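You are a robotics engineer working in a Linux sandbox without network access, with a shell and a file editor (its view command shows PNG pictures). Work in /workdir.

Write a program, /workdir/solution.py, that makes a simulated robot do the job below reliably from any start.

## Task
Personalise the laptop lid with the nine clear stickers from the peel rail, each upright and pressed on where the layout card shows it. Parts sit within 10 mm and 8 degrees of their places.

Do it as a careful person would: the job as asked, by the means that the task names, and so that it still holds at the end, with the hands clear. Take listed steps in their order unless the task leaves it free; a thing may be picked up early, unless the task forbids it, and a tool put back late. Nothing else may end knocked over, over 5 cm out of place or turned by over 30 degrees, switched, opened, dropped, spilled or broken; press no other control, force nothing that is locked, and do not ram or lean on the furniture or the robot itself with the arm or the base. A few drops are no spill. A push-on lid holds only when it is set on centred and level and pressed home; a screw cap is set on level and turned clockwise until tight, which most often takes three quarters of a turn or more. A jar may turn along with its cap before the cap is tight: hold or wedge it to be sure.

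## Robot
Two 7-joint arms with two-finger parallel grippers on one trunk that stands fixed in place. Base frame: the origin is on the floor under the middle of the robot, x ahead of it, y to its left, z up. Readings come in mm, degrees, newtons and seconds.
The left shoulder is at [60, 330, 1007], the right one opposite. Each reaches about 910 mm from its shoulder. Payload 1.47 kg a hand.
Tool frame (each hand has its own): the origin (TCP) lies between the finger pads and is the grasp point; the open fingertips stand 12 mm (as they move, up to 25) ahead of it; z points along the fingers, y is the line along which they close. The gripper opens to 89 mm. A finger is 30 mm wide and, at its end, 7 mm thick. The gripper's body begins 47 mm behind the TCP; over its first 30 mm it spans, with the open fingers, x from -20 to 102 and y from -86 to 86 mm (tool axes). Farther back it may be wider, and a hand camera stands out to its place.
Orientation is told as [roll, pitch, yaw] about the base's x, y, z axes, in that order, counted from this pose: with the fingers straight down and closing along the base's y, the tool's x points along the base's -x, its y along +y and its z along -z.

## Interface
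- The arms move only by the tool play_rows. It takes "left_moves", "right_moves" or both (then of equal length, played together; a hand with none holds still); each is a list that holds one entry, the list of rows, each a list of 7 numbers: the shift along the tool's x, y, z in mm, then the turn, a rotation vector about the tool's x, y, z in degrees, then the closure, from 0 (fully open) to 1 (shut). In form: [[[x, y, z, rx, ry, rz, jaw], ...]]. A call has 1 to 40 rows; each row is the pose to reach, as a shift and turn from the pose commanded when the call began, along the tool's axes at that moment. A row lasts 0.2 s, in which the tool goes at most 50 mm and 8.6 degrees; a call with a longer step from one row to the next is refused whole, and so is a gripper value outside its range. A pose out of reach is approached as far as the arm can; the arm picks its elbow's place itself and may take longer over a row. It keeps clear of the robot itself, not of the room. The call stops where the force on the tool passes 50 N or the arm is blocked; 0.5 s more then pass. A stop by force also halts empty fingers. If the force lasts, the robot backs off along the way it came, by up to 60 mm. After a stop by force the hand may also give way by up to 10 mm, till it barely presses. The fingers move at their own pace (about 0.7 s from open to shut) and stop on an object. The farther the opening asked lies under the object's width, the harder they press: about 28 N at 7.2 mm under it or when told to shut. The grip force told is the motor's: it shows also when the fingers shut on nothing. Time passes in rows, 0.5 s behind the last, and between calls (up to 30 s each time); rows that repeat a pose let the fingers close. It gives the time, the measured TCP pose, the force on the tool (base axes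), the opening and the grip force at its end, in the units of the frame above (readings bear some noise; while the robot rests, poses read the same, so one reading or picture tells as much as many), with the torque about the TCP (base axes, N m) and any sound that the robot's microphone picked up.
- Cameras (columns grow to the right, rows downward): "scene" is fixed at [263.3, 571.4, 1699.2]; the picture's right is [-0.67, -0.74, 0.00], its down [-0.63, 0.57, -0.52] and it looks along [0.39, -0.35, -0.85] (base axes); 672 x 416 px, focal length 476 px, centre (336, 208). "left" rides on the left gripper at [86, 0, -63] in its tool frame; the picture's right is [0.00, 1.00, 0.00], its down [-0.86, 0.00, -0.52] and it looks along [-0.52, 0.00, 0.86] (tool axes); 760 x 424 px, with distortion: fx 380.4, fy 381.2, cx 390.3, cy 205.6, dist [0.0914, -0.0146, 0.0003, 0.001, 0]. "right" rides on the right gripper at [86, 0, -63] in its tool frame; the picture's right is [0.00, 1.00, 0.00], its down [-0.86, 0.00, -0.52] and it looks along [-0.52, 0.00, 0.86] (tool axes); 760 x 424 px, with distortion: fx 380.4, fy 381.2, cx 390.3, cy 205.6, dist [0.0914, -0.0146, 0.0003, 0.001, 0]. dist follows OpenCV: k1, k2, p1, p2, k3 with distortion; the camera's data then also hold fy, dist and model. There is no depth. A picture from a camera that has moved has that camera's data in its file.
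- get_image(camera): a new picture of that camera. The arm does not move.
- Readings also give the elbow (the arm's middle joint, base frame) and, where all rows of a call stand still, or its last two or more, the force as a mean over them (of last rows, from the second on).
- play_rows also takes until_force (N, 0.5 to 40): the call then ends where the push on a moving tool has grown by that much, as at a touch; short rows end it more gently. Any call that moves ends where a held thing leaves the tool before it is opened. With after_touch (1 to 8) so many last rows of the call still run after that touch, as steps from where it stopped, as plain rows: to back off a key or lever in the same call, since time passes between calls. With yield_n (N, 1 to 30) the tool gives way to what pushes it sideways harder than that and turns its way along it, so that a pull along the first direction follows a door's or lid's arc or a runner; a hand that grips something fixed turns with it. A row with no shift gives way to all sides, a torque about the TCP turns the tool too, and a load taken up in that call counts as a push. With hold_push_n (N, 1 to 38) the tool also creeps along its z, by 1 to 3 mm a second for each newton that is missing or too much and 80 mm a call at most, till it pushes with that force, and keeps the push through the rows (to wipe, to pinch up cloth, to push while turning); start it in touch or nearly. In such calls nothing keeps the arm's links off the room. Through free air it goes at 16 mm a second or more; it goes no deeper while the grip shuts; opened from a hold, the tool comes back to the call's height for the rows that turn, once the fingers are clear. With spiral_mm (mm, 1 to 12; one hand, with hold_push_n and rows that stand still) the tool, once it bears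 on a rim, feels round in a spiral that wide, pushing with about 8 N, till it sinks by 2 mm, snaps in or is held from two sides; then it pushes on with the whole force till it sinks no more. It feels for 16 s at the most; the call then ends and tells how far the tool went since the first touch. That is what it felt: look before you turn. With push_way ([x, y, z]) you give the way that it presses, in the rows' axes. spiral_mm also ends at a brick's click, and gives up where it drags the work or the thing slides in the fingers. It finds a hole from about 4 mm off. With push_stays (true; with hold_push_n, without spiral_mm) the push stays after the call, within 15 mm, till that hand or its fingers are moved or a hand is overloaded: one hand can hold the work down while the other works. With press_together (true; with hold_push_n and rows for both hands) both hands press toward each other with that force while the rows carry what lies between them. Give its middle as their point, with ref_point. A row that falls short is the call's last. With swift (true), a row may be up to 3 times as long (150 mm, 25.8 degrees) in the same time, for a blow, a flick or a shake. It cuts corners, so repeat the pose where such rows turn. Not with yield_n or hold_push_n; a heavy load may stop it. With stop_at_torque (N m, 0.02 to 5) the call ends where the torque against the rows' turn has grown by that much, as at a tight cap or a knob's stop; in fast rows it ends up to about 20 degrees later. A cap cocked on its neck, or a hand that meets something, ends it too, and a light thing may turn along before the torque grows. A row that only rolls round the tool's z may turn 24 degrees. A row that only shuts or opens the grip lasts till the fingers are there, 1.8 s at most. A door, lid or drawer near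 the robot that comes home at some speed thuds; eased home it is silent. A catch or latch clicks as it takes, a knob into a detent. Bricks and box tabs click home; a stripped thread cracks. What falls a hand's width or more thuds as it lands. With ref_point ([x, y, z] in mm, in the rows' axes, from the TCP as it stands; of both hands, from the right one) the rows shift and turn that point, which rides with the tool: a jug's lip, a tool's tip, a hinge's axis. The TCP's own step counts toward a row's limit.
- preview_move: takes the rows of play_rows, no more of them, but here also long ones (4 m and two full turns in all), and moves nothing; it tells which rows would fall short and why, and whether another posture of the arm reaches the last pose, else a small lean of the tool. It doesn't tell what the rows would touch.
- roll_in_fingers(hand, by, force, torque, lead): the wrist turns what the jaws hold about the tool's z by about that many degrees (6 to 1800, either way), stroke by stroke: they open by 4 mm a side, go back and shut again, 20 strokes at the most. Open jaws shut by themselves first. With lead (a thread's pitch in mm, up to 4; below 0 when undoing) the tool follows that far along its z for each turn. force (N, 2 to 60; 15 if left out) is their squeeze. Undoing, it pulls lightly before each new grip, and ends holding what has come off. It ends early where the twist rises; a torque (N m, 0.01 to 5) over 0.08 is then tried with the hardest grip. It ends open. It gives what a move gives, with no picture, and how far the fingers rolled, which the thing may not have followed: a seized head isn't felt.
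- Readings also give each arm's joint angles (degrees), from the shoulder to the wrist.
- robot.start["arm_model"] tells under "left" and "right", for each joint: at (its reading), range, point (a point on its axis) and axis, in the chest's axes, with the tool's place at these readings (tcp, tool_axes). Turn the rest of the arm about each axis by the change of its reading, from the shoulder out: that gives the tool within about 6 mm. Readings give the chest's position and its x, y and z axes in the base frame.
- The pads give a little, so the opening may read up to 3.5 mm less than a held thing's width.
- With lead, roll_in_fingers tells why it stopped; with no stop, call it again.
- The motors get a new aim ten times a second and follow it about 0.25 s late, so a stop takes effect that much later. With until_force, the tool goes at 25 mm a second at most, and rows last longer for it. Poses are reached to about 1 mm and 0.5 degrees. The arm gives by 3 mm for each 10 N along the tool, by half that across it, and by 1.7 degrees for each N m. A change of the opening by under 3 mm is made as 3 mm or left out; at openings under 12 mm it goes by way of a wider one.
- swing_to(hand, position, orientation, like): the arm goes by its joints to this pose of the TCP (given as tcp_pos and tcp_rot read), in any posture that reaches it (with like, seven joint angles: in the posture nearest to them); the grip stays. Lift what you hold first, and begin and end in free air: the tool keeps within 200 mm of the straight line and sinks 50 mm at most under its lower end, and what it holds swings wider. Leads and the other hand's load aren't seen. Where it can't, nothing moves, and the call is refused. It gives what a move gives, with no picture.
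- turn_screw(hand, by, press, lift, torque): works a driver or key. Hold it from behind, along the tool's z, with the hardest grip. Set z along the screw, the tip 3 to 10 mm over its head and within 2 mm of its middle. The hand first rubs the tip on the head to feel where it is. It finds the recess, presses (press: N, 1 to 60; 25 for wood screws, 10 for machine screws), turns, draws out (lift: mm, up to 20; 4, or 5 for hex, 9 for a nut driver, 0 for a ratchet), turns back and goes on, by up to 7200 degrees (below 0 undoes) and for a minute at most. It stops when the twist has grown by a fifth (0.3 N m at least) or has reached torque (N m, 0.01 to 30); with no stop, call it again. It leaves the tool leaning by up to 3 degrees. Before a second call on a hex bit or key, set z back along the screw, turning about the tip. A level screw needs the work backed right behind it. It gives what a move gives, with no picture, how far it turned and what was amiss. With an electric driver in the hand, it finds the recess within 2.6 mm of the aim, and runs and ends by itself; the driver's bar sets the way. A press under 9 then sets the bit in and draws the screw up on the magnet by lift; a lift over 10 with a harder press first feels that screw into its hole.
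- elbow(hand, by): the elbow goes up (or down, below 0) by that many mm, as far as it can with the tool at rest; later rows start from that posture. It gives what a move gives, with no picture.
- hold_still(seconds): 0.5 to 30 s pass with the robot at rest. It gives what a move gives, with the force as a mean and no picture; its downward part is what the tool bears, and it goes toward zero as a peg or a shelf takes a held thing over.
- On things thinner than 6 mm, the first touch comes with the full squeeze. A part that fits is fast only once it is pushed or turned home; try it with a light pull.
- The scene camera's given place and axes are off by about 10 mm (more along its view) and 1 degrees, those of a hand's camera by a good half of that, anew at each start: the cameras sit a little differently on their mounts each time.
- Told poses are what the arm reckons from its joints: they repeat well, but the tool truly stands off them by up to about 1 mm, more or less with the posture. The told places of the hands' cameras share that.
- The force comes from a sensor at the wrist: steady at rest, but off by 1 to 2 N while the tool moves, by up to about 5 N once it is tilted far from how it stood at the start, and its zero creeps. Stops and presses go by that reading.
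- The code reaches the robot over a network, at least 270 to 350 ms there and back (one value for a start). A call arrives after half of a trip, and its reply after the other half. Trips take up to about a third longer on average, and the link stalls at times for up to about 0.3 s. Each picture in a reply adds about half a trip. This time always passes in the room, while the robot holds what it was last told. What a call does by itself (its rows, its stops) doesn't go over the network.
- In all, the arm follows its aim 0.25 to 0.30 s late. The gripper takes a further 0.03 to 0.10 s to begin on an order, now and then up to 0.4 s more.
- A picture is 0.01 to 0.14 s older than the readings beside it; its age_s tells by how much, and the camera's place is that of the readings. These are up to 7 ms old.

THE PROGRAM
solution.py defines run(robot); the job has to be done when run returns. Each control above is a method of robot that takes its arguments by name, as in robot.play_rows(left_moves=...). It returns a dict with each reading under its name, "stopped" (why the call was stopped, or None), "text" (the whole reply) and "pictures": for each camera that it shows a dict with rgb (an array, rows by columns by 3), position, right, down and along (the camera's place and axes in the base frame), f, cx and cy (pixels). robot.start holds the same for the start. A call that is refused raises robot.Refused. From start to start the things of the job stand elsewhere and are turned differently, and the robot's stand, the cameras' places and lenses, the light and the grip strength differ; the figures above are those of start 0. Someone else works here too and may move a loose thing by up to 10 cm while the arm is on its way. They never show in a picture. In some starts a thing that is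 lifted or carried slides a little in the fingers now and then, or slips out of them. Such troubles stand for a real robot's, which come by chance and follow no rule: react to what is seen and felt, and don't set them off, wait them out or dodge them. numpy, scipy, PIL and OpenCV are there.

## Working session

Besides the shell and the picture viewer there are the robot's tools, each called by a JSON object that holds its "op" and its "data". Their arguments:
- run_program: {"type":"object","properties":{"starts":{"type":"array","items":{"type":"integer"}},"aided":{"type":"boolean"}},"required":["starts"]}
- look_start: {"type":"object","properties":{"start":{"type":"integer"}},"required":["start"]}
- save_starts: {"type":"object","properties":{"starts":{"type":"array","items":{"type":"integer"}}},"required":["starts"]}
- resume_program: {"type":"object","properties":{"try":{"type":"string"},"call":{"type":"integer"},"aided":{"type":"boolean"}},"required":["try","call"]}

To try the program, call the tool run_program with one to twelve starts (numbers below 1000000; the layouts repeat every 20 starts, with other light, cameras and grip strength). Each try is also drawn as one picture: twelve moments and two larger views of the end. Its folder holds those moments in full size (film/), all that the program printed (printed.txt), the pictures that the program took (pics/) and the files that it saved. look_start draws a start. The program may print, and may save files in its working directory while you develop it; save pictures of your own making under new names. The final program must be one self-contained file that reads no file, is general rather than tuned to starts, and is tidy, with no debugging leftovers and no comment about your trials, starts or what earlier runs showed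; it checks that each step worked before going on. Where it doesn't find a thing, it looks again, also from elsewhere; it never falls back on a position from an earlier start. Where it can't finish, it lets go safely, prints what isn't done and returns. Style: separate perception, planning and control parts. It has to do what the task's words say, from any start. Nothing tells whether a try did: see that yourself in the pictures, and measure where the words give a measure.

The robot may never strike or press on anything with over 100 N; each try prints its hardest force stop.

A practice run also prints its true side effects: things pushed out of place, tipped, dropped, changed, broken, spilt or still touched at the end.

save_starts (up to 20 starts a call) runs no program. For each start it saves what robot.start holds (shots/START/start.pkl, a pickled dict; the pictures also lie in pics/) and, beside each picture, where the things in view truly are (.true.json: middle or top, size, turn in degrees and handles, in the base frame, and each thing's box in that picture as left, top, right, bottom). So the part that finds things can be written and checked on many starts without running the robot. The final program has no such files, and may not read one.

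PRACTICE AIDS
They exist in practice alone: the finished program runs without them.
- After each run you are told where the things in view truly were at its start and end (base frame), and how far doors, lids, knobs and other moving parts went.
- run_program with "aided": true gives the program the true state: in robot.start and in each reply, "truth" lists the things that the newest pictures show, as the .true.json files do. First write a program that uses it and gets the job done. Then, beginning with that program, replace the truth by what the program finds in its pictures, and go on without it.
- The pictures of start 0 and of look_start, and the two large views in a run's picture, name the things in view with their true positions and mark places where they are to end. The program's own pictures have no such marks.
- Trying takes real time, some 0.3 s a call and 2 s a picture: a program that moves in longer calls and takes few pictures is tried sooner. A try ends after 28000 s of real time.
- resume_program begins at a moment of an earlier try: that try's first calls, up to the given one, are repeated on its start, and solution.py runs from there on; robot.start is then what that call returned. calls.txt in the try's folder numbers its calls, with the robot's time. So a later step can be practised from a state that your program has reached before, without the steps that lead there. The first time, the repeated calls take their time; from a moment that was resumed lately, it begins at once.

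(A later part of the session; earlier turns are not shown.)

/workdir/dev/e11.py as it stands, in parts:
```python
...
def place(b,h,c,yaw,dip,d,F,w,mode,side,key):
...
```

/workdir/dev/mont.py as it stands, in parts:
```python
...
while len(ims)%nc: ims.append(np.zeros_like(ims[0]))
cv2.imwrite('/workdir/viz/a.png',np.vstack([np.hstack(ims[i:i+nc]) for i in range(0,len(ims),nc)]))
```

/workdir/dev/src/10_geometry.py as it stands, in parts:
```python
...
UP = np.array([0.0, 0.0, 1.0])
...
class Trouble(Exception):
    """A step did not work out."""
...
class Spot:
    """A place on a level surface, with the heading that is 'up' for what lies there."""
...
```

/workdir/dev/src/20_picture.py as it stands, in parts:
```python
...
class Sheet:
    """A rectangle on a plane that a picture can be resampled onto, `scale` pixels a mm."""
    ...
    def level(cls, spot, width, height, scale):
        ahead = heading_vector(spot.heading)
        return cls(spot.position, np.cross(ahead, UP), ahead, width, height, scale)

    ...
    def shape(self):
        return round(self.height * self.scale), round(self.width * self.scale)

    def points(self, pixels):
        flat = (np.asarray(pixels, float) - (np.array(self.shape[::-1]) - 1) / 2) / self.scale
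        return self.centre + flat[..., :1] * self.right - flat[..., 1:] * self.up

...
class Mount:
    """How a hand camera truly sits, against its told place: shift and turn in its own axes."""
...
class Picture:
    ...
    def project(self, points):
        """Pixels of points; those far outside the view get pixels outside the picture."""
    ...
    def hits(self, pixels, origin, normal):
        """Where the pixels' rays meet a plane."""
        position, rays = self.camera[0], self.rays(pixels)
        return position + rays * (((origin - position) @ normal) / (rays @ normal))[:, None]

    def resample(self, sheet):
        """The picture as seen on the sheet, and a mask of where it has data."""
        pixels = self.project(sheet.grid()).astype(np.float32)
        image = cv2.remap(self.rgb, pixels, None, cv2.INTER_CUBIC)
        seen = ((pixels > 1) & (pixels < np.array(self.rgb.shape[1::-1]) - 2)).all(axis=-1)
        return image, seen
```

{"op": "run_program", "data": {"starts": [14,9,4,10,16,6,1,13], "aided": true}}

```text
start 14: the program ran to its end; ended at 100 s after 50 calls; force stops 0; side effects: none; picture: runs/016_start14/film.png
truly, at the start (base frame, mm): laptop middle [695.0, 285.0, 753.0], turned 90.0 degrees; clear letter n sticker middle [576.0, 11.0, 810.0], turned -78.0 degrees; clear sun sticker middle [586.0, -38.0, 810.0], turned -78.0 degrees; clear letter d sticker middle [596.0, -87.0, 810.0], turned -78.0 degrees; clear letter r sticker middle [606.0, -136.0, 810.0], turned -78.0 degrees; clear fir sticker middle [616.0, -185.0, 810.0], turned -78.0 degrees; clear letter e sticker middle [626.0, -234.0, 810.0], turned -78.0 degrees; clear letter o sticker middle [636.0, -283.0, 810.0], turned -78.0 degrees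; clear mountain sticker middle [646.0, -332.0, 810.0], turned -78.0 degrees; clear letter i sticker middle [656.0, -381.0, 810.0], turned -78.0 degrees; sticker peel rail middle [653.0, -177.0, 775.0], turned -78.0 degrees; laptop lid middle [696.0, 285.0, 772.0], turned to -0.0 degrees (shut 0.0, open 100.0); motorbike sticker middle [716.0, 307.0, 778.0], turned -81.0 degrees
truly, at the end (base frame, mm): laptop middle [695.0, 285.0, 753.0], turned 90.0 degrees; clear letter n sticker middle [576.0, 11.0, 810.0], turned -78.0 degrees; clear sun sticker middle [586.0, -38.0, 810.0], turned -78.0 degrees; clear letter d sticker middle [596.0, -87.0, 810.0], turned -78.0 degrees; clear letter r sticker middle [606.0, -136.0, 810.0], turned -78.0 degrees; clear fir sticker middle [616.0, -185.0, 810.0], turned -78.0 degrees; clear letter e sticker middle [626.0, -234.0, 810.0], turned -78.0 degrees; clear letter o sticker middle [636.0, -283.0, 810.0], turned -78.0 degrees; clear mountain sticker middle [646.0, -332.0, 810.0], turned -78.0 degrees; sticker peel rail middle [653.0, -177.0, 775.0], turned -78.0 degrees; backing of the hello sticker middle [822.0, -210.0, 740.0], turned -77.0 degrees; clear hello sticker middle [824.0, -219.0, 740.0], turned -77.0 degrees; backing of the explore sticker middle [812.0, -372.0, 740.0], turned -97.0 degrees; clear explore sticker middle [811.0, -381.0, 740.0], turned -97.0 degrees; printer power button middle [876.0, -14.0, 913.0], slid to -0.0 (shut 0.0, open 2.0); printer copy button middle [894.0, -36.0, 913.0], slid to -0.0 (shut 0.0, open 2.0)
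truly, parts that move: laptop lid turns from 0 (shut) to 100 (open) degrees: -0 at the start, -0 to -0 on the way, -0 at the end; printer tray extension slides from 0 (shut) to 82 (open) mm: 0 at the start, 0 to 0 on the way, 0 at the end; printer paper flap turns from 0 (shut) to 90 (open) degrees: 90 at the start, 90 to 90 on the way, 90 at the end; printer stop button slides from 0 (shut) to 2 (open) mm: -0 at the start, -0 to -0 on the way, -0 at the end; printer power button slides from 0 (shut) to 2 (open) mm: -0 at the start, -0 to -0 on the way, -0 at the end; printer copy button slides from 0 (shut) to 2 (open) mm: -0 at the start, -0 to -0 on the way, -0 at the end; printer scan button slides from 0 (shut) to 2 (open) mm: -0 at the start, -0 to -0 on the way, -0 at the end

start 9: the program ran to its end; ended at 104 s after 52 calls; force stops 0; side effects: none; picture: runs/016_start9/film.png
truly, at the start (base frame, mm): laptop middle [596.0, 273.0, 753.0], turned -89.0 degrees; clear letter n sticker middle [578.0, -8.0, 810.0], turned -100.0 degrees; clear sun sticker middle [569.0, -57.0, 810.0], turned -100.0 degrees; clear letter d sticker middle [561.0, -107.0, 810.0], turned -100.0 degrees; clear letter r sticker middle [552.0, -156.0, 810.0], turned -100.0 degrees; clear fir sticker middle [544.0, -205.0, 810.0], turned -100.0 degrees; clear letter e sticker middle [535.0, -255.0, 810.0], turned -100.0 degrees; clear letter o sticker middle [527.0, -304.0, 810.0], turned -100.0 degrees; clear mountain sticker middle [518.0, -353.0, 810.0], turned -100.0 degrees; clear letter i sticker middle [510.0, -402.0, 810.0], turned -100.0 degrees; sticker peel rail middle [581.0, -212.0, 775.0], turned -100.0 degrees; motorbike sticker middle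 [576.0, 250.0, 778.0], turned 100.0 degrees; laptop lid middle [595.0, 273.0, 772.0], turned to -0.0 degrees (shut 0.0, open 100.0)
truly, at the end (base frame, mm): laptop middle [596.0, 273.0, 753.0], turned -89.0 degrees; clear letter n sticker middle [578.0, -8.0, 810.0], turned -100.0 degrees; clear sun sticker middle [569.0, -57.0, 810.0], turned -100.0 degrees; clear letter d sticker middle [561.0, -107.0, 810.0], turned -100.0 degrees; clear letter r sticker middle [552.0, -156.0, 810.0], turned -100.0 degrees; clear fir sticker middle [544.0, -205.0, 810.0], turned -100.0 degrees; clear letter e sticker middle [535.0, -255.0, 810.0], turned -100.0 degrees; clear letter o sticker middle [527.0, -304.0, 810.0], turned -100.0 degrees; clear mountain sticker middle [518.0, -353.0, 810.0], turned -100.0 degrees; sticker peel rail middle [581.0, -212.0, 775.0], turned -100.0 degrees; backing of the hello sticker middle [772.0, -210.0, 740.0], turned -77.0 degrees; clear hello sticker middle [774.0, -219.0, 740.0], turned -77.0 degrees; backing of the explore sticker middle [762.0, -372.0, 740.0], turned -97.0 degrees; clear explore sticker middle [761.0, -381.0, 740.0], turned -97.0 degrees; printer power button middle [826.0, -14.0, 913.0], slid to -0.0 (shut 0.0, open 2.0); printer copy button middle [844.0, -36.0, 913.0], slid to -0.0 (shut 0.0, open 2.0)
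truly, parts that move: laptop lid turns from 0 (shut) to 100 (open) degrees: -0 at the start, -0 to -0 on the way, -0 at the end; printer power button slides from 0 (shut) to 2 (open) mm: -0 at the start, -0 to -0 on the way, -0 at the end; printer copy button slides from 0 (shut) to 2 (open) mm: -0 at the start, -0 to -0 on the way, -0 at the end; printer scan button slides from 0 (shut) to 2 (open) mm: -0 at the start, -0 to -0 on the way, -0 at the end; printer tray extension slides from 0 (shut) to 82 (open) mm: 0 at the start, 0 to 0 on the way, 0 at the end; printer paper flap turns from 0 (shut) to 90 (open) degrees: 90 at the start, 90 to 90 on the way, 90 at the end

start 4: the program ran to its end; ended at 89 s after 51 calls; force stops 0; side effects: none; picture: runs/016_start4/film.png
truly, at the start (base frame, mm): laptop middle [645.0, 185.0, 753.0], turned 90.0 degrees; clear letter n sticker middle [563.0, -40.0, 810.0], turned -98.0 degrees; clear sun sticker middle [557.0, -90.0, 810.0], turned -98.0 degrees; clear letter d sticker middle [550.0, -140.0, 810.0], turned -98.0 degrees; clear letter r sticker middle [543.0, -189.0, 810.0], turned -98.0 degrees; clear fir sticker middle [537.0, -239.0, 810.0], turned -98.0 degrees; clear letter e sticker middle [530.0, -288.0, 810.0], turned -98.0 degrees; clear letter o sticker middle [524.0, -338.0, 810.0], turned -98.0 degrees; clear mountain sticker middle [517.0, -387.0, 810.0], turned -98.0 degrees; clear letter i sticker middle [510.0, -437.0, 810.0], turned -98.0 degrees; laptop lid middle [646.0, 185.0, 772.0], turned to -0.0 degrees (shut 0.0, open 100.0); motorbike sticker middle [666.0, 207.0, 778.0], turned -81.0 degrees; sticker peel rail middle [574.0, -244.0, 775.0], turned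 -98.0 degrees
truly, at the end (base frame, mm): laptop middle [645.0, 185.0, 753.0], turned 90.0 degrees; clear sun sticker middle [557.0, -90.0, 810.0], turned -98.0 degrees; clear letter d sticker middle [550.0, -140.0, 810.0], turned -98.0 degrees; clear letter r sticker middle [543.0, -189.0, 810.0], turned -98.0 degrees; clear fir sticker middle [537.0, -239.0, 810.0], turned -98.0 degrees; clear letter e sticker middle [530.0, -288.0, 810.0], turned -98.0 degrees; clear letter o sticker middle [524.0, -338.0, 810.0], turned -98.0 degrees; clear mountain sticker middle [517.0, -387.0, 810.0], turned -98.0 degrees; clear letter i sticker middle [510.0, -437.0, 810.0], turned -98.0 degrees; sticker peel rail middle [574.0, -244.0, 775.0], turned -98.0 degrees; backing of the hello sticker middle [772.0, -310.0, 740.0], turned -77.0 degrees; clear hello sticker middle [774.0, -319.0, 740.0], turned -77.0 degrees; printer power button middle [826.0, -114.0, 913.0], slid to -0.0 (shut 0.0, open 2.0); backing of the explore sticker middle [762.0, -472.0, 740.0], turned -97.0 degrees; clear explore sticker middle [761.0, -481.0, 740.0], turned -97.0 degrees; printer copy button middle [844.0, -136.0, 913.0], slid to -0.0 (shut 0.0, open 2.0)
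truly, parts that move: laptop lid turns from 0 (shut) to 100 (open) degrees: -0 at the start, -0 to -0 on the way, -0 at the end; printer power button slides from 0 (shut) to 2 (open) mm: -0 at the start, -0 to -0 on the way, -0 at the end; printer copy button slides from 0 (shut) to 2 (open) mm: -0 at the start, -0 to -0 on the way, -0 at the end; printer scan button slides from 0 (shut) to 2 (open) mm: -0 at the start, -0 to -0 on the way, -0 at the end; printer tray extension slides from 0 (shut) to 82 (open) mm: 0 at the start, 0 to 0 on the way, 0 at the end; printer paper flap turns from 0 (shut) to 90 (open) degrees: 90 at the start, 90 to 90 on the way, 90 at the end; printer test button slides from 0 (shut) to 2 (open) mm: -0 at the start, -0 to -0 on the way, -0 at the end; printer stop button slides from 0 (shut) to 2 (open) mm: -0 at the start, -0 to -0 on the way, -0 at the end

start 10: the program ran to its end; ended at 103 s after 50 calls; force stops 0; side effects: none; picture: runs/016_start10/film.png
truly, at the start (base frame, mm): laptop middle [695.0, 285.0, 753.0], turned 90.0 degrees; clear letter n sticker middle [634.0, 37.0, 810.0], turned -97.0 degrees; clear sun sticker middle [628.0, -13.0, 810.0], turned -97.0 degrees; clear letter d sticker middle [622.0, -62.0, 810.0], turned -97.0 degrees; clear letter r sticker middle [616.0, -112.0, 810.0], turned -97.0 degrees; clear fir sticker middle [610.0, -162.0, 810.0], turned -97.0 degrees; clear letter e sticker middle [604.0, -211.0, 810.0], turned -97.0 degrees; clear letter o sticker middle [598.0, -261.0, 810.0], turned -97.0 degrees; clear mountain sticker middle [593.0, -310.0, 810.0], turned -97.0 degrees; clear letter i sticker middle [587.0, -360.0, 810.0], turned -97.0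 degrees; laptop lid middle [696.0, 285.0, 772.0], turned to -0.0 degrees (shut 0.0, open 100.0); sticker peel rail middle [648.0, -166.0, 775.0], turned -97.0 degrees; motorbike sticker middle [716.0, 307.0, 778.0], turned -81.0 degrees
truly, at the end (base frame, mm): laptop middle [695.0, 285.0, 753.0], turned 90.0 degrees; clear letter n sticker middle [634.0, 37.0, 810.0], turned -97.0 degrees; clear sun sticker middle [628.0, -13.0, 810.0], turned -97.0 degrees; clear letter d sticker middle [622.0, -62.0, 810.0], turned -97.0 degrees; clear letter r sticker middle [616.0, -112.0, 810.0], turned -97.0 degrees; clear fir sticker middle [610.0, -162.0, 810.0], turned -97.0 degrees; clear letter e sticker middle [604.0, -211.0, 810.0], turned -97.0 degrees; clear letter o sticker middle [598.0, -261.0, 810.0], turned -97.0 degrees; clear mountain sticker middle [593.0, -310.0, 810.0], turned -97.0 degrees; clear letter i sticker middle [587.0, -360.0, 810.0], turned -97.0 degrees; sticker peel rail middle [648.0, -166.0, 775.0], turned -97.0 degrees; backing of the hello sticker middle [822.0, -210.0, 740.0], turned -77.0 degrees; clear hello sticker middle [824.0, -219.0, 740.0], turned -77.0 degrees; backing of the explore sticker middle [812.0, -372.0, 740.0], turned -97.0 degrees; clear explore sticker middle [811.0, -381.0, 740.0], turned -97.0 degrees; printer power button middle [876.0, -14.0, 913.0], slid to -0.0 (shut 0.0, open 2.0)
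truly, parts that move: laptop lid turns from 0 (shut) to 100 (open) degrees: -0 at the start, -0 to -0 on the way, -0 at the end; printer tray extension slides from 0 (shut) to 82 (open) mm: 0 at the start, 0 to 0 on the way, 0 at the end; printer paper flap turns from 0 (shut) to 90 (open) degrees: 90 at the start, 90 to 90 on the way, 90 at the end; printer power button slides from 0 (shut) to 2 (open) mm: -0 at the start, -0 to -0 on the way, -0 at the end; printer copy button slides from 0 (shut) to 2 (open) mm: -0 at the start, -0 to -0 on the way, -0 at the end; printer scan button slides from 0 (shut) to 2 (open) mm: -0 at the start, -0 to -0 on the way, -0 at the end; printer test button slides from 0 (shut) to 2 (open) mm: -0 at the start, -0 to -0 on the way, -0 at the end; printer stop button slides from 0 (shut) to 2 (open) mm: -0 at the start, -0 to -0 on the way, -0 at the end

start 16: the program ran to its end; ended at 110 s after 52 calls; force stops 0; side effects: none; picture: runs/016_start16/film.png
truly, at the start (base frame, mm): laptop middle [695.0, 235.0, 753.0], turned 90.0 degrees; clear letter n sticker middle [650.0, -26.0, 810.0], turned -96.0 degrees; clear sun sticker middle [644.0, -76.0, 810.0], turned -96.0 degrees; clear letter d sticker middle [638.0, -126.0, 810.0], turned -96.0 degrees; clear letter r sticker middle [633.0, -175.0, 810.0], turned -96.0 degrees; clear fir sticker middle [627.0, -225.0, 810.0], turned -96.0 degrees; clear letter e sticker middle [621.0, -275.0, 810.0], turned -96.0 degrees; clear letter o sticker middle [616.0, -324.0, 810.0], turned -96.0 degrees; clear mountain sticker middle [610.0, -374.0, 810.0], turned -96.0 degrees; clear letter i sticker middle [604.0, -424.0, 810.0], turned -96.0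 degrees; sticker peel rail middle [664.0, -229.0, 775.0], turned -96.0 degrees
truly, at the end (base frame, mm): laptop middle [695.0, 235.0, 753.0], turned 90.0 degrees; clear letter n sticker middle [650.0, -26.0, 810.0], turned -96.0 degrees; clear sun sticker middle [644.0, -76.0, 810.0], turned -96.0 degrees; clear letter d sticker middle [638.0, -126.0, 810.0], turned -96.0 degrees; clear letter r sticker middle [633.0, -175.0, 810.0], turned -96.0 degrees; clear fir sticker middle [627.0, -225.0, 810.0], turned -96.0 degrees; clear letter e sticker middle [621.0, -275.0, 810.0], turned -96.0 degrees; clear letter o sticker middle [616.0, -324.0, 810.0], turned -96.0 degrees; clear mountain sticker middle [610.0, -374.0, 810.0], turned -96.0 degrees; sticker peel rail middle [664.0, -229.0, 775.0], turned -96.0 degrees; backing of the hello sticker middle [822.0, -260.0, 740.0], turned -77.0 degrees; clear hello sticker middle [824.0, -269.0, 740.0], turned -77.0 degrees; backing of the explore sticker middle [812.0, -422.0, 740.0], turned -97.0 degrees; clear explore sticker middle [811.0, -431.0, 740.0], turned -97.0 degrees; printer power button middle [876.0, -64.0, 913.0], slid to -0.0 (shut 0.0, open 2.0); printer copy button middle [894.0, -86.0, 913.0], slid to -0.0 (shut 0.0, open 2.0)
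truly, parts that move: laptop lid turns from 0 (shut) to 100 (open) degrees: -0 at the start, -0 to -0 on the way, -0 at the end; printer tray extension slides from 0 (shut) to 82 (open) mm: 0 at the start, 0 to 0 on the way, 0 at the end; printer paper flap turns from 0 (shut) to 90 (open) degrees: 90 at the start, 90 to 90 on the way, 90 at the end; printer power button slides from 0 (shut) to 2 (open) mm: -0 at the start, -0 to -0 on the way, -0 at the end; printer copy button slides from 0 (shut) to 2 (open) mm: -0 at the start, -0 to -0 on the way, -0 at the end; printer scan button slides from 0 (shut) to 2 (open) mm: -0 at the start, -0 to -0 on the way, -0 at the end

start 6: the program ran to its end; ended at 96 s after 50 calls; force stops 0; side effects: none; picture: runs/016_start6/film.png
truly, at the start (base frame, mm): laptop middle [695.0, 285.0, 753.0], turned 90.0 degrees; clear letter n sticker middle [561.0, 6.0, 810.0], turned -81.0 degrees; clear sun sticker middle [569.0, -43.0, 810.0], turned -81.0 degrees; clear letter d sticker middle [577.0, -93.0, 810.0], turned -81.0 degrees; clear letter r sticker middle [586.0, -142.0, 810.0], turned -81.0 degrees; clear fir sticker middle [594.0, -191.0, 810.0], turned -81.0 degrees; clear letter e sticker middle [602.0, -241.0, 810.0], turned -81.0 degrees; clear letter o sticker middle [610.0, -290.0, 810.0], turned -81.0 degrees; clear mountain sticker middle [618.0, -339.0, 810.0], turned -81.0 degrees; clear letter i sticker middle [627.0, -389.0, 810.0], turned -81.0 degrees; sticker peel rail middle [631.0, -185.0, 775.0], turned -81.0 degrees; laptop lid middle [696.0, 285.0, 772.0], turned to -0.0 degrees (shut 0.0, open 100.0); motorbike sticker middle [716.0, 307.0, 778.0], turned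 -81.0 degrees
truly, at the end (base frame, mm): laptop middle [695.0, 285.0, 753.0], turned 90.0 degrees; clear letter n sticker middle [561.0, 6.0, 810.0], turned -81.0 degrees; clear sun sticker middle [569.0, -43.0, 810.0], turned -81.0 degrees; clear letter d sticker middle [577.0, -93.0, 810.0], turned -81.0 degrees; clear letter r sticker middle [586.0, -142.0, 810.0], turned -81.0 degrees; clear fir sticker middle [594.0, -191.0, 810.0], turned -81.0 degrees; clear letter e sticker middle [602.0, -241.0, 810.0], turned -81.0 degrees; clear letter o sticker middle [610.0, -290.0, 810.0], turned -81.0 degrees; clear mountain sticker middle [618.0, -339.0, 810.0], turned -81.0 degrees; clear letter i sticker middle [627.0, -389.0, 810.0], turned -81.0 degrees; sticker peel rail middle [631.0, -185.0, 775.0], turned -81.0 degrees; backing of the hello sticker middle [822.0, -210.0, 740.0], turned -77.0 degrees; clear hello sticker middle [824.0, -219.0, 740.0], turned -77.0 degrees; backing of the explore sticker middle [812.0, -372.0, 740.0], turned -97.0 degrees; clear explore sticker middle [811.0, -381.0, 740.0], turned -97.0 degrees; printer power button middle [876.0, -14.0, 913.0], slid to -0.0 (shut 0.0, open 2.0)
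truly, parts that move: laptop lid turns from 0 (shut) to 100 (open) degrees: -0 at the start, -0 to -0 on the way, -0 at the end; printer tray extension slides from 0 (shut) to 82 (open) mm: 0 at the start, 0 to 0 on the way, 0 at the end; printer paper flap turns from 0 (shut) to 90 (open) degrees: 90 at the start, 90 to 90 on the way, 90 at the end; printer power button slides from 0 (shut) to 2 (open) mm: -0 at the start, -0 to -0 on the way, -0 at the end; printer copy button slides from 0 (shut) to 2 (open) mm: -0 at the start, -0 to -0 on the way, -0 at the end; printer scan button slides from 0 (shut) to 2 (open) mm: -0 at the start, -0 to -0 on the way, -0 at the end

start 1: the program ran to its end; ended at 100 s after 51 calls; force stops 0; side effects: none; picture: runs/016_start1/film.png
truly, at the start (base frame, mm): laptop middle [695.0, 285.0, 753.0], turned 90.0 degrees; clear letter n sticker middle [657.0, 21.0, 810.0], turned -90.0 degrees; clear sun sticker middle [657.0, -29.0, 810.0], turned -90.0 degrees; clear letter d sticker middle [656.0, -79.0, 810.0], turned -90.0 degrees; clear letter r sticker middle [656.0, -129.0, 810.0], turned -90.0 degrees; clear fir sticker middle [656.0, -179.0, 810.0], turned -90.0 degrees; clear letter e sticker middle [656.0, -229.0, 810.0], turned -90.0 degrees; clear letter o sticker middle [655.0, -279.0, 810.0], turned -90.0 degrees; clear mountain sticker middle [655.0, -329.0, 810.0], turned -90.0 degrees; clear letter i sticker middle [655.0, -379.0, 810.0], turned -90.0 degrees; laptop lid middle [696.0, 285.0, 772.0], turned to -0.0 degrees (shut 0.0, open 100.0); motorbike sticker middle [716.0, 307.0, 778.0], turned -81.0 degrees; sticker peel rail middle [693.0, -179.0, 775.0], turned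 -90.0 degrees
truly, at the end (base frame, mm): laptop middle [695.0, 285.0, 753.0], turned 90.0 degrees; clear letter n sticker middle [657.0, 21.0, 810.0], turned -90.0 degrees; clear sun sticker middle [657.0, -29.0, 810.0], turned -90.0 degrees; clear letter d sticker middle [656.0, -79.0, 810.0], turned -90.0 degrees; clear letter r sticker middle [656.0, -129.0, 810.0], turned -90.0 degrees; clear fir sticker middle [656.0, -179.0, 810.0], turned -90.0 degrees; clear letter e sticker middle [656.0, -229.0, 810.0], turned -90.0 degrees; clear letter o sticker middle [655.0, -279.0, 810.0], turned -90.0 degrees; clear mountain sticker middle [655.0, -329.0, 810.0], turned -90.0 degrees; sticker peel rail middle [693.0, -179.0, 775.0], turned -90.0 degrees; backing of the hello sticker middle [822.0, -210.0, 740.0], turned -77.0 degrees; clear hello sticker middle [824.0, -219.0, 740.0], turned -77.0 degrees; backing of the explore sticker middle [812.0, -372.0, 740.0], turned -97.0 degrees; clear explore sticker middle [811.0, -381.0, 740.0], turned -97.0 degrees; printer power button middle [876.0, -14.0, 913.0], slid to -0.0 (shut 0.0, open 2.0); printer copy button middle [894.0, -36.0, 913.0], slid to -0.0 (shut 0.0, open 2.0)
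truly, parts that move: laptop lid turns from 0 (shut) to 100 (open) degrees: -0 at the start, -0 to -0 on the way, -0 at the end; printer tray extension slides from 0 (shut) to 82 (open) mm: 0 at the start, 0 to 0 on the way, 0 at the end; printer paper flap turns from 0 (shut) to 90 (open) degrees: 90 at the start, 90 to 90 on the way, 90 at the end; printer power button slides from 0 (shut) to 2 (open) mm: -0 at the start, -0 to -0 on the way, -0 at the end; printer copy button slides from 0 (shut) to 2 (open) mm: -0 at the start, -0 to -0 on the way, -0 at the end; printer scan button slides from 0 (shut) to 2 (open) mm: -0 at the start, -0 to -0 on the way, -0 at the end

start 13: the program ran to its end; ended at 105 s after 51 calls; force stops 0; side effects: none; picture: runs/016_start13/film.png
truly, at the start (base frame, mm): laptop middle [695.0, 335.0, 753.0], turned 90.0 degrees; clear letter n sticker middle [585.0, 35.0, 810.0], turned -89.0 degrees; clear sun sticker middle [586.0, -15.0, 810.0], turned -89.0 degrees; clear letter d sticker middle [586.0, -65.0, 810.0], turned -89.0 degrees; clear letter r sticker middle [587.0, -114.0, 810.0], turned -89.0 degrees; clear fir sticker middle [587.0, -164.0, 810.0], turned -89.0 degrees; clear letter e sticker middle [588.0, -214.0, 810.0], turned -89.0 degrees; clear letter o sticker middle [588.0, -264.0, 810.0], turned -89.0 degrees; clear mountain sticker middle [589.0, -314.0, 810.0], turned -89.0 degrees; clear letter i sticker middle [589.0, -364.0, 810.0], turned -89.0 degrees; sticker peel rail middle [625.0, -164.0, 775.0], turned -89.0 degrees
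truly, at the end (base frame, mm): laptop middle [695.0, 335.0, 753.0], turned 90.0 degrees; clear letter n sticker middle [585.0, 35.0, 810.0], turned -89.0 degrees; clear sun sticker middle [586.0, -15.0, 810.0], turned -89.0 degrees; clear letter d sticker middle [586.0, -65.0, 810.0], turned -89.0 degrees; clear letter r sticker middle [587.0, -114.0, 810.0], turned -89.0 degrees; clear fir sticker middle [587.0, -164.0, 810.0], turned -89.0 degrees; clear letter e sticker middle [588.0, -214.0, 810.0], turned -89.0 degrees; clear letter o sticker middle [588.0, -264.0, 810.0], turned -89.0 degrees; clear mountain sticker middle [589.0, -314.0, 810.0], turned -89.0 degrees; sticker peel rail middle [625.0, -164.0, 775.0], turned -89.0 degrees; backing of the hello sticker middle [822.0, -160.0, 740.0], turned -77.0 degrees; clear hello sticker middle [824.0, -169.0, 740.0], turned -77.0 degrees; backing of the explore sticker middle [812.0, -322.0, 740.0], turned -97.0 degrees; clear explore sticker middle [811.0, -331.0, 740.0], turned -97.0 degrees; printer power button middle [876.0, 36.0, 913.0], slid to -0.0 (shut 0.0, open 2.0); printer copy button middle [894.0, 14.0, 913.0], slid to -0.0 (shut 0.0, open 2.0)
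truly, parts that move: laptop lid turns from 0 (shut) to 100 (open) degrees: -0 at the start, -0 to -0 on the way, -0 at the end; printer tray extension slides from 0 (shut) to 82 (open) mm: 0 at the start, 0 to 0 on the way, 0 at the end; printer paper flap turns from 0 (shut) to 90 (open) degrees: 90 at the start, 90 to 90 on the way, 90 at the end; printer power button slides from 0 (shut) to 2 (open) mm: -0 at the start, -0 to -0 on the way, -0 at the end; printer copy button slides from 0 (shut) to 2 (open) mm: -0 at the start, -0 to -0 on the way, -0 at the end; printer scan button slides from 0 (shut) to 2 (open) mm: -0 at the start, -0 to -0 on the way, -0 at the end
```

```bash
for f in /workdir/runs/016_start{14,9}/printed.txt; do echo == $f; grep -v '^\s*$' $f | cut -c1-200 ; done; grep -h -i 'refus\|reach\|Error' /workdir/runs/016*/printed.txt
```

```text
== /workdir/runs/016_start14/printed.txt
## park 3.3 [300.1, -599.8, 1079.6] [ -40.1  -22.9   -6.6  120.7   -2.5   82.  -140.8]
## over1 5.7 [586.8, 278.9, 1181.2] [   2.9   11.4    3.5   68.3   -1.1   95.4 -159.1]
## over2 8.3 [486.7, -120.5, 1140.0] [  44.6   36.8    7.    37.3   -6.9  101.6 -131.3]
## card1 15.8 [857.6, 389.8, 959.9] [  6.7  53.  -23.1  53.3  27.1  47.7 164. ]
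## card2 24.2 [859.9, 356.0, 956.9] [  -3.3   51.7    7.8   53.7  -24.3   46.7 -145.7]
## card3 32.2 [859.8, 424.2, 956.6] [ -7.5  57.7  -7.9  42.5  28.5  55.1 136.5]
## lid1 39.5 [692.6, 300.9, 953.0] [  -6.2   32.3   12.6   76.1   -7.4   70.3 -153. ]
## lid2 42.5 [672.9, 292.9, 939.1] [  1.4  18.8   2.6 102.2  -2.8  44.3 -84.4]
## lid3 45.9 [649.1, 306.9, 941.5] [ 12.    8.9  -9.7 121.9   0.8  21.4   2.4]
## lid4 49.2 [673.1, 320.8, 939.0] [  2.3  18.4  -1.6 102.7   0.7  43.8  90.3]
## lid5 55.7 [619.0, 299.1, 936.5] [  -8.6    5.1   12.   125.9   -5.7   24.3 -152.3]
## hoverR 59.9 [607.1, 411.6, 872.2] [ -10.2   15.9    1.4  116.1    1.8   38.3 -100.2]
## hoverN 62.6 [606.9, 158.9, 872.1] [ 11.2  19.3   7.6 111.4  -9.1  39.9 -65.4]
## hoverS 64.7 [755.8, 167.8, 872.4] [  9.5  48.3   6.9  64.5  -8.4  58.2 -72.5]
## hoverF 68.2 [717.4, 419.7, 872.8] [-14.   35.9   7.5  85.6  -3.9  49.  -95.9]
## rail1 74.6 [582.0, -89.1, 976.4] [  32.9   46.2   12.2   48.9   -8.7   85.8 -125.8]
## rail2 77.0 [540.0, -258.3, 968.8] [  56.    49.8   -1.6   50.4  -17.2   62.1 -107. ]
## rail3 79.8 [551.1, -269.8, 991.2] [  47.6   47.9    7.5   52.   -10.3   55.8 -124.6]
## swing 86.0 [504.0, -3.5, 930.7] [ 46.1  10.3   6.3 125.6 -85.2  52.3  37.1]
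## pre0 87.3 [504.3, -5.2, 882.3] [ 46.4  16.7   6.1 125.2 -90.2  52.6  44.6]
## swing 91.5 [535.6, -151.1, 931.7] [ 54.2  34.    7.1  91.9 -76.6  62.1  26.8]
## pre3 92.8 [535.4, -150.2, 881.7] [ 54.5  38.2   6.1  92.7 -79.5  59.6  32.3]
## swing 96.3 [556.8, -248.1, 931.3] [ 59.   55.7   8.   56.8 -71.8  69.6  14. ]
## pre5 97.8 [556.1, -248.7, 882.3] [ 59.5  59.3   6.7  57.8 -73.3  67.1  19. ]
== /workdir/runs/016_start9/printed.txt
## park 3.3 [299.5, -600.5, 1080.0] [ -40.3  -22.9   -6.6  120.7   -2.5   82.  -140.9]
## over1 5.7 [586.9, 279.3, 1182.3] [   2.5   11.6    4.    68.    -1.3   95.6 -158.8]
## over2 9.2 [488.1, -119.3, 1140.4] [  45.7   37.     4.    36.7   -4.9  101.8 -132.2]
## card1 17.5 [758.9, 378.1, 960.7] [ 13.3  28.2 -20.8  93.6  21.8  31.2 161.3]
## card2 25.4 [782.9, 352.0, 970.8] [  -9.6   37.6   15.    71.3  -21.9   53.3 -147.1]
## card3 32.8 [783.3, 403.0, 970.7] [ -3.3  39.   -8.3  68.   19.7  55.4 140.3]
## lid1 40.4 [552.8, 243.0, 952.7] [   1.6    5.1    8.8  113.9   -1.3   58.9 -148.8]
## lid2 43.6 [532.8, 236.1, 938.8] [ 12.5  -5.   -0.2 132.1  -5.1  38.5 -74.1]
## lid3 47.3 [509.7, 250.1, 941.8] [  8.8 -15.4   1.7 148.5 -13.8  19.6  22.6]
## lid4 50.6 [533.0, 263.8, 938.7] [  3.6  -5.9   4.9 133.2  -2.6  38.1 100.3]
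## lid5 56.9 [479.5, 242.3, 936.6] [  23.   -19.9  -10.7  151.1  -20.6   25.1 -130.8]
## hoverR 61.1 [508.2, 400.5, 872.1] [  -3.    -1.    -6.5  138.     3.2   33.4 -101.6]
## hoverN 65.5 [508.7, 146.5, 872.2] [ 13.    4.8  10.5 131.   -8.6  35.6 -59.8]
## hoverS 67.8 [656.4, 157.7, 872.5] [  9.7  27.9   8.3  98.3  -9.2  44.8 -67.1]
## hoverF 73.5 [618.2, 409.4, 872.3] [-1.39e+01  1.76e+01  5.70e+00  1.14e+02 -1.00e-01  3.86e+01 -9.88e+01]
## rail1 78.9 [547.1, -105.4, 976.6] [  37.8   39.5    6.9   59.6   -4.4   81.1 -146.2]
## rail2 81.2 [468.7, -263.0, 983.0] [  53.    42.9    7.6   57.2  -12.2   67.  -128.4]
## rail3 83.3 [421.4, -291.1, 991.5] [  57.    32.4    6.2   77.1  -14.2   47.4 -110.9]
## swing 88.6 [508.2, 4.7, 931.7] [  51.9   19.8    6.6  132.3   66.4  -46.1 -121. ]
## pre0 89.9 [507.6, 3.0, 880.9] [  51.2   28.4    6.6  133.1   58.2  -51.5 -110.2]
## swing 96.1 [481.8, -143.4, 931.8] [ 52.7  18.9   5.  114.1 -94.1  40.7  32.2]
## pre3 97.4 [482.1, -144.6, 881.1] [ 53.4  25.    4.7 113.3 -99.8  42.1  40.2]
## swing 100.9 [465.0, -242.4, 930.8] [ 59.9  32.3   6.2  95.1 -84.8  47.9  24.5]
## pre5 102.2 [463.7, -242.2, 882.4] [ 60.8  36.9   5.2  95.1 -89.2  47.3  30.9]
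```

```bash
cd /workdir/dev; cat > show.py <<'EOF'
import sys,pickle,cv2,numpy as np
def grid(ims,nc,f=1):
    H=max(i.shape[0] for i in ims);W=max(i.shape[1] for i in ims)
    ims=[cv2.copyMakeBorder(i if i.ndim==3 else cv2.cvtColor(i,cv2.COLOR_GRAY2BGR),0,H-i.shape[0],0,W-i.shape[1],0) for i in ims]
    while len(ims)%nc: ims.append(np.zeros_like(ims[0]))
    g=np.vstack([np.hstack(ims[i:i+nc]) for i in range(0,len(ims),nc)])
    cv2.imwrite('/workdir/viz/a.png',cv2.resize(g,None,fx=f,fy=f,interpolation=cv2.INTER_AREA)[:,:,::-1])
if __name__=='__main__':
    out,T=pickle.load(open(f'/workdir/runs/{sys.argv[1]}/data.pkl','rb')); ims=[]
    for n,p in out.items():
        im=p['rgb'][::-1,::-1].copy(); cv2.putText(im,n,(5,30),0,1,(255,255,0),2); ims.append(im)
    grid(ims,4,.62)
EOF
python show.py 016_start14
```

```text
(no output)
```

View /workdir/viz/a.png

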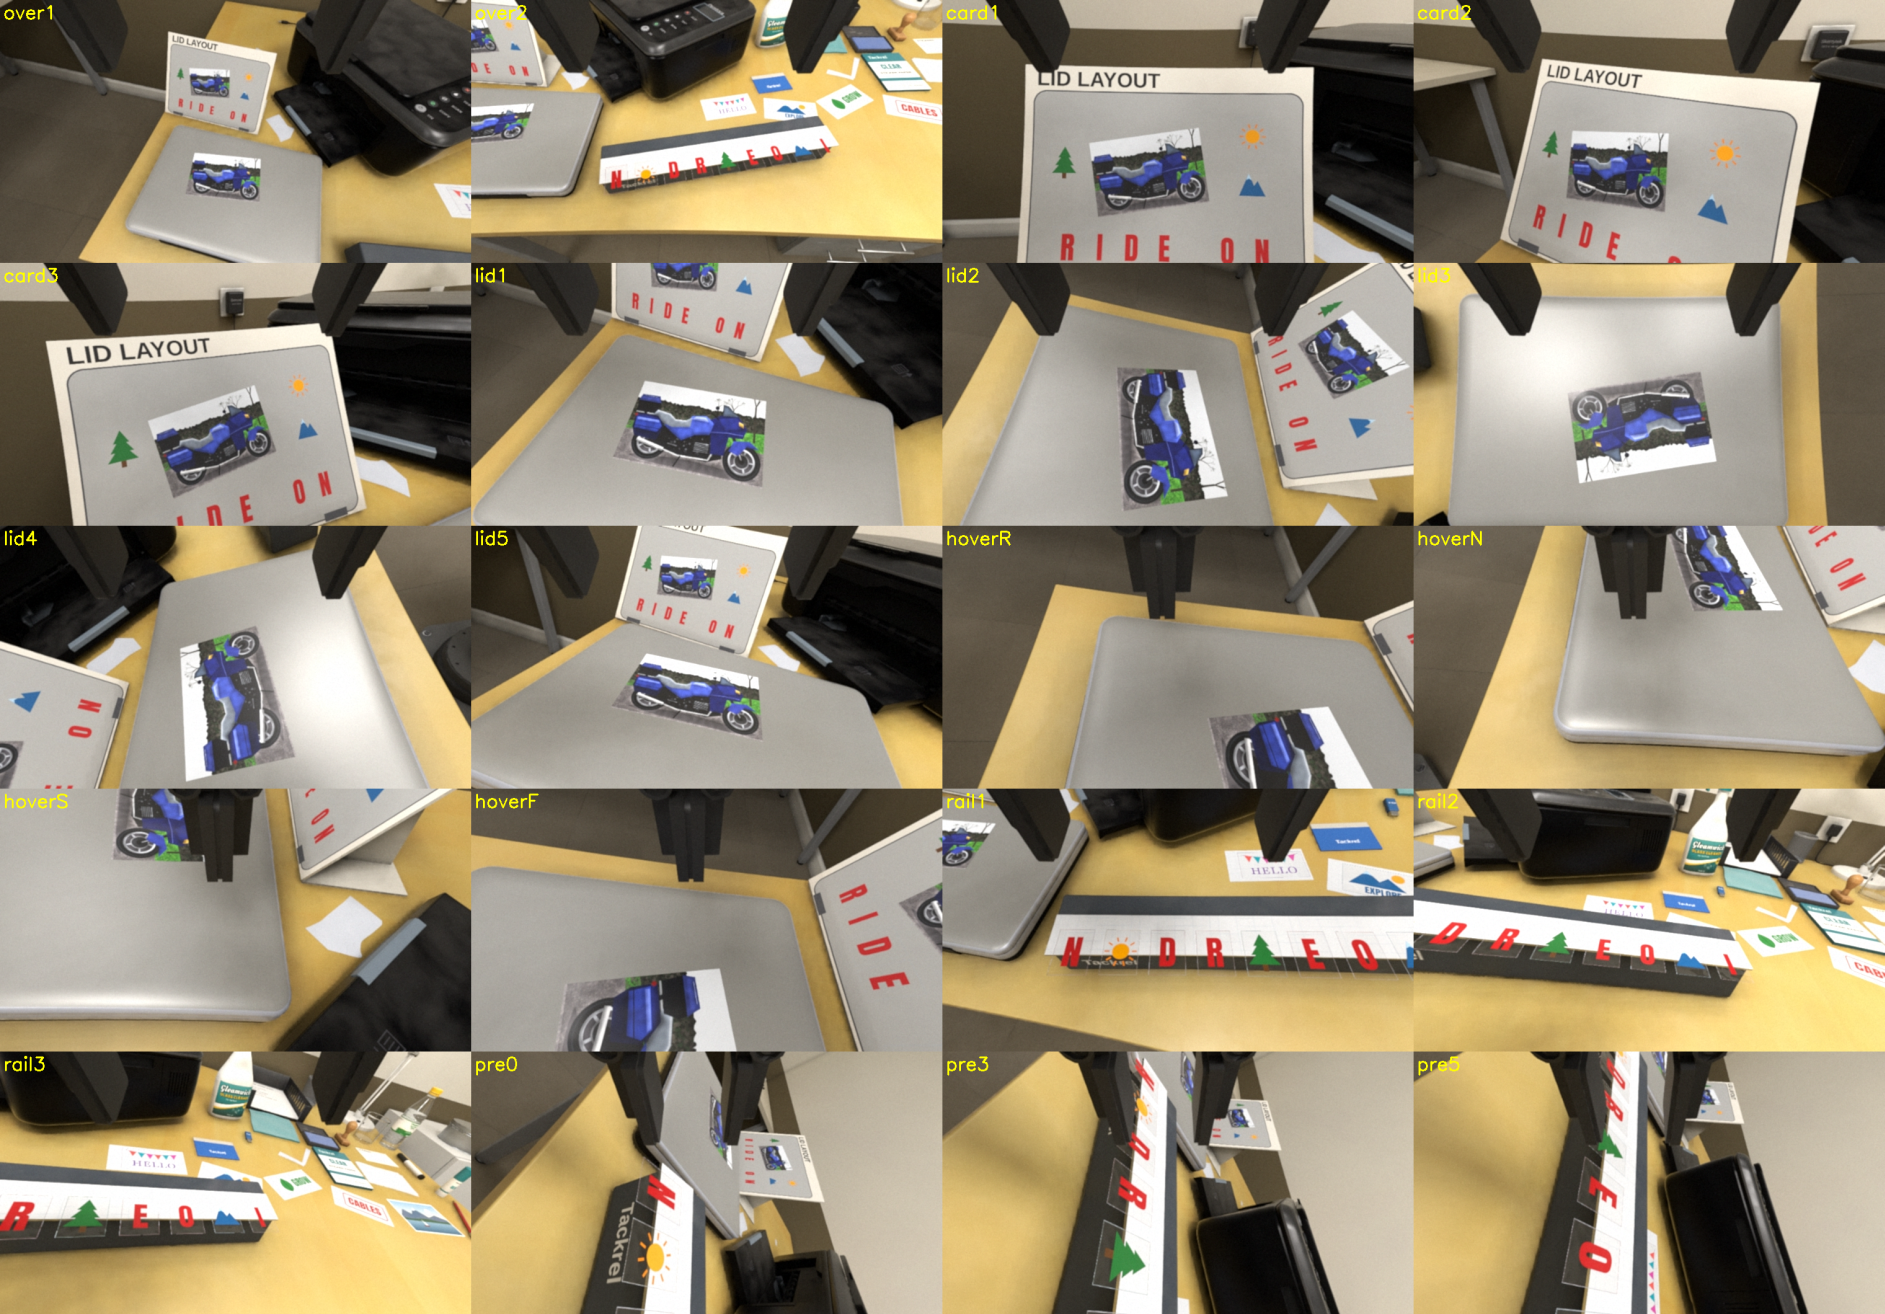

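```bash
cd /workdir/dev; cat > src/25_features.py <<'EOF'


class Features:
    """Keypoints of an image, for matching it with other views of the same print."""

    def __init__(self, image, mask=None):
        grey = cv2.cvtColor(image, cv2.COLOR_RGB2GRAY)
        grey = (255 * (grey / max(np.percentile(grey, 99), 1)).clip(0, 1) ** 0.7).astype(np.uint8)
        if mask is not None:
            mask = cv2.erode(mask.astype(np.uint8), np.ones((7, 7), np.uint8))
        finder = cv2.SIFT_create(3000, contrastThreshold=0.02, enable_precise_upscale=True)
        keypoints, self.descriptors = finder.detectAndCompute(grey, mask)
        self.pixels = np.array([keypoint.pt for keypoint in keypoints]).reshape(-1, 2)

    def match(self, other, tolerance, perspective=False):
        """Pairs of pixels, here and in the other image, that agree on one mapping."""
        nothing = np.zeros((0, 2)), np.zeros((0, 2))
        if min(len(self.pixels), len(other.pixels)) < 8:
            return nothing
        nearest = cv2.BFMatcher().knnMatch(self.descriptors, other.descriptors, k=2)
        clear = {tuple(other.pixels[a.trainIdx]): a.queryIdx for a, b in nearest if a.distance < 0.85 * b.distance}
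        if len(clear) < 8:
            return nothing
        here, there = self.pixels[list(clear.values())], np.array(list(clear))
        fit = cv2.findHomography if perspective else cv2.estimateAffinePartial2D
        mapping, agree = fit(here, there, method=cv2.RANSAC, ransacReprojThreshold=tolerance, maxIters=10000)
        return nothing if mapping is None else (here[agree.ravel() > 0], there[agree.ravel() > 0])


def common_pixels(pictures, sheet):
    """For each two pictures, the pixels where both show the same points on or near the sheet."""
    features = [Features(*picture.resample(sheet)) for picture in pictures]
    links = []
    for i, j in itertools.combinations(range(len(pictures)), 2):
        here, there = features[i].match(features[j], 0.8 * sheet.scale, perspective=True)
        if len(here) >= 15:
            links.append((pictures[i], pictures[i].project(sheet.points(here)),
                          pictures[j], pictures[j].project(sheet.points(there))))
    return links


def disagreement(links, origin, normal):
    """How far apart linked pixels fall on a plane."""
    return np.concatenate([(first.hits(here, origin, normal) - second.hits(there, origin, normal)).ravel()
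                           for first, here, second, there in links])


def calibrate(mount, pictures, place):
    """Fit the camera's mount to views of a level print near `place`; gives the print's height."""
    height = place[2]
    for _ in range(2):
        sheet = Sheet.level(Spot(np.r_[place[:2], height], 0), 230, 200, 1.6)
        links = common_pixels(pictures, sheet)
        if len(links) < 2 * len(pictures) - 3:
            raise Trouble("too few views of the lid's picture match")

        def residuals(values):
            mount.error = values[:6]
            return np.r_[disagreement(links, values[6] * UP, UP), values[:3] / 10, values[3:6]]

        fit = least_squares(residuals, np.r_[mount.error, height], loss="soft_l1", f_scale=0.4)
        mount.error, height = fit.x[:6], fit.x[6]
    spread = max(np.median(np.linalg.norm(disagreement([link], height * UP, UP).reshape(-1, 3), axis=1))
                 for link in links)
    print("calib", [len(l[1]) for l in links], round(spread, 2))
    if spread > 1.5:
        raise Trouble("the views of the lid's picture disagree")
    return height
EOF
cat > ev.py <<'EOF'
import glob,pickle,time,sys
for f in sorted(glob.glob('/workdir/dev/src/*.py')): exec(compile(open(f).read(),f,'exec'))
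from show import grid
np.set_printoptions(precision=2,suppress=True,linewidth=180)
def load(run):
    out,T=pickle.load(open(run+'/data.pkl','rb')); m=Mount()
    return {k:Picture(v,m) for k,v in out.items()},T,m
RUNS=sorted(glob.glob('/workdir/runs/016*'))
EOF
cat > t2.py <<'EOF'
from ev import *
for run in RUNS:
    P,T,m=load(run); bike=np.array(T['motorbike sticker']['centre'])
    for names in (['lid1','lid2','lid3','lid4','lid5'],['lid1','lid2','lid3','lid4'],['lid5','lid2','lid3','over1']):
        m.error=np.zeros(6); t=time.time()
        try: z=calibrate(m,[P[n] for n in names],np.r_[bike[:2]+[-10,8],790])
        except Trouble as e: print(e); continue
        print('   ',run[-8:],m.error,round(z,2),round(time.time()-t,1))
        if len(names)==5: pickle.dump((m.error,z),open(run+'/cal.pkl','wb'))
EOF
python t2.py
```

```text
calib [263, 207, 218, 235, 213, 213, 223, 204, 179, 206] 0.73
    6_start1 [ 3.07 -3.33 -3.52  0.39  0.66 -0.53] 778.01 1.2
calib [250, 196, 206, 200, 190, 183] 0.39
    6_start1 [ 4.9  -4.34  3.67  0.38  0.13  0.12] 777.34 0.8
calib [247, 203, 204, 219, 160, 119] 0.3
    6_start1 [ 4.52 -1.9  -9.31  0.51  0.39 -0.53] 778.51 0.8
calib [268, 235, 248, 258, 228, 225, 227, 240, 187, 212] 0.35
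    _start10 [-3.75 -1.91  6.59  0.07 -0.23  0.59] 777.53 1.1
calib [247, 230, 217, 217, 206, 212] 0.27
    _start10 [-3.03 -3.17 14.27  0.03 -0.39  0.69] 777.31 0.8
calib [239, 194, 153, 239, 118, 100] 0.32
    _start10 [-3.1  -1.33  5.42  0.12 -0.37  0.64] 777.97 0.8
calib [224, 189, 175, 162, 183, 169, 141, 179, 114, 119] 0.39
    _start13 [ 1.48 -7.25 11.65  0.06  0.24  0.24] 778.66 0.9
calib [235, 185, 173, 183, 167, 174] 0.38
    _start13 [ 1.27 -6.87 10.1   0.09  0.3   0.29] 778.88 0.6
calib [155, 112, 49, 197, 41, 29] 0.41
    _start13 [ 1.64 -5.56  5.62  0.16  0.23  0.16] 779.81 0.6
calib [267, 194, 207, 207, 187, 192, 193, 184, 153, 149] 0.41
    _start14 [-3.5  -4.9   2.85 -0.3  -0.02  0.13] 776.81 1.0
calib [259, 210, 203, 190, 178, 180] 0.26
    _start14 [-4.08 -5.63  7.81 -0.36  0.16 -0.01] 777.17 0.7
calib [184, 156, 56, 199, 47, 42] 0.45
    _start14 [-4.91 -4.74 -1.92 -0.3   0.25  0.07] 775.84 0.6
calib [313, 275, 257, 289, 264, 253, 253, 240, 210, 216] 0.24
    _start16 [ 3.25 -1.77 -9.54 -0.45 -0.69  0.61] 778.5 0.9
calib [302, 248, 253, 250, 244, 242] 0.25
    _start16 [ 3.56 -2.27 -6.46 -0.48 -0.8   0.9 ] 778.56 0.8
calib [254, 209, 156, 260, 118, 101] 0.32
    _start16 [  2.1   -2.51 -11.18  -0.57  -0.42   0.47] 777.83 0.6
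calib [249, 201, 205, 193, 206, 183, 172, 203, 143, 140] 0.23
    6_start4 [ 1.15  7.15 -2.27  0.1  -0.   -0.2 ] 777.49 0.9
calib [254, 206, 201, 196, 181, 198] 0.2
    6_start4 [ 1.19  7.34 -2.96  0.11  0.01 -0.3 ] 777.59 0.6
calib [167, 141, 97, 196, 74, 64] 0.36
    6_start4 [ 2.12  8.29 -6.1   0.2  -0.21 -0.09] 777.67 0.7
calib [292, 251, 239, 232, 256, 224, 198, 244, 180, 162] 0.33
    6_start6 [ 1.33  2.69 -8.51 -0.72 -0.68  0.49] 777.59 1.1
calib [294, 270, 248, 255, 230, 245] 0.29
    6_start6 [  1.14   4.42 -15.72  -0.59  -0.62   0.39] 777.91 0.7
calib [205, 173, 85, 245, 74, 62] 0.37
    6_start6 [ 0.16  1.73 -4.74 -0.73 -0.42  0.31] 776.78 0.7
calib [253, 233, 221, 223, 237, 204, 200, 232, 165, 182] 0.31
    6_start9 [-1.85  5.98  3.39  0.43 -0.43  0.43] 777.73 1.1
calib [263, 227, 233, 224, 211, 228] 0.25
    6_start9 [-2.2   5.82  7.2   0.5  -0.36  0.54] 778.3 0.8
calib [199, 183, 84, 256, 80, 73] 0.27
    6_start9 [-2.49  7.02 -3.47  0.52 -0.32  0.34] 776.67 0.8
```

```bash
cd /workdir/dev; cat > t2.py <<'EOF'
from ev import *
import io,contextlib
for run in RUNS:
    P,T,m=load(run); bike=np.array(T['motorbike sticker']['centre'])
    for i,names in enumerate((['lid1','lid2','lid3','lid4','lid5','hoverR','hoverN','hoverF','over1'],['lid2','lid3','lid5','hoverR','hoverN'],['lid1','lid4','hoverF','hoverN','over1'])):
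        m.error=np.zeros(6); t=time.time(); o=io.StringIO()
        try:
            with contextlib.redirect_stdout(o): z=calibrate(m,[P[n] for n in names],np.r_[bike[:2]+[-10,8],790])
        except Trouble as e: print(run[-8:],e,o.getvalue()); continue
        print('   ',run[-8:],m.error,round(z,2),o.getvalue().split()[-1],round(time.time()-t,1))
        if i==0: pickle.dump((m.error,z),open(run+'/cal.pkl','wb'))
EOF
python t2.py
```

```text
    6_start1 [ 3.88 -2.33 -8.9   0.46  0.52 -0.71] 778.1 0.77 2.7
    6_start1 [ 2.88 -2.62 -9.17  0.4   0.74 -0.64] 778.1 0.29 1.1
    6_start1 [ 3.4  -3.6  -6.55  0.45  0.58 -0.78] 775.68 0.54 1.1
    _start10 [-3.31 -1.61  5.13  0.09 -0.35  0.69] 777.58 1.2 3.0
    _start10 [-3.4  -0.99  4.72  0.19 -0.31  0.7 ] 777.9 0.33 1.0
    _start10 [-3.67 -2.97  8.27  0.1  -0.34  0.65] 774.71 0.92 1.2
    _start13 [ 1.87 -6.73  7.19  0.07  0.16  0.26] 778.59 0.69 2.0
    _start13 [ 2.49 -6.72  6.69 -0.07  0.04  0.15] 779.74 0.42 0.8
    _start13 [ 2.05 -6.29  6.26  0.09  0.15  0.28] 779.39 0.39 0.9
    _start14 [-4.73 -3.82 -2.69 -0.21  0.24  0.05] 776.89 0.64 2.6
    _start14 [-5.11 -3.93 -2.21 -0.16  0.29  0.09] 776.16 0.41 0.7
    _start14 [-4.6  -3.67 -2.97 -0.22  0.21  0.08] 777.29 0.72 1.0
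    _start16 [  2.02  -1.83 -13.13  -0.53  -0.37   0.29] 778.34 0.55 2.7
    _start16 [  2.45  -2.45 -12.48  -0.57  -0.47   0.29] 777.62 0.31 1.1
    _start16 [  1.86  -1.43 -13.63  -0.5   -0.33   0.24] 778.77 0.37 0.9
    6_start4 [ 1.74  8.27 -6.15  0.21 -0.13 -0.16] 777.56 0.45 1.7
    6_start4 [ 1.16  8.13 -6.1   0.2  -0.01 -0.12] 777.31 0.31 0.8
    6_start4 [ 1.73  8.27 -5.85  0.22 -0.14 -0.17] 777.41 0.36 1.0
    6_start6 [ 0.26  2.65 -5.51 -0.64 -0.43  0.36] 777.67 0.5 3.2
    6_start6 [-0.19  2.33 -5.19 -0.65 -0.35  0.39] 777.14 0.5 1.0
    6_start6 [ 0.36  2.71 -5.59 -0.65 -0.44  0.39] 777.78 0.36 0.7
    6_start9 [-2.43  8.03 -4.01  0.63 -0.3   0.27] 777.58 0.36 1.2
6_start9 too few views of the lid's picture match 
6_start9 too few views of the lid's picture match 
```

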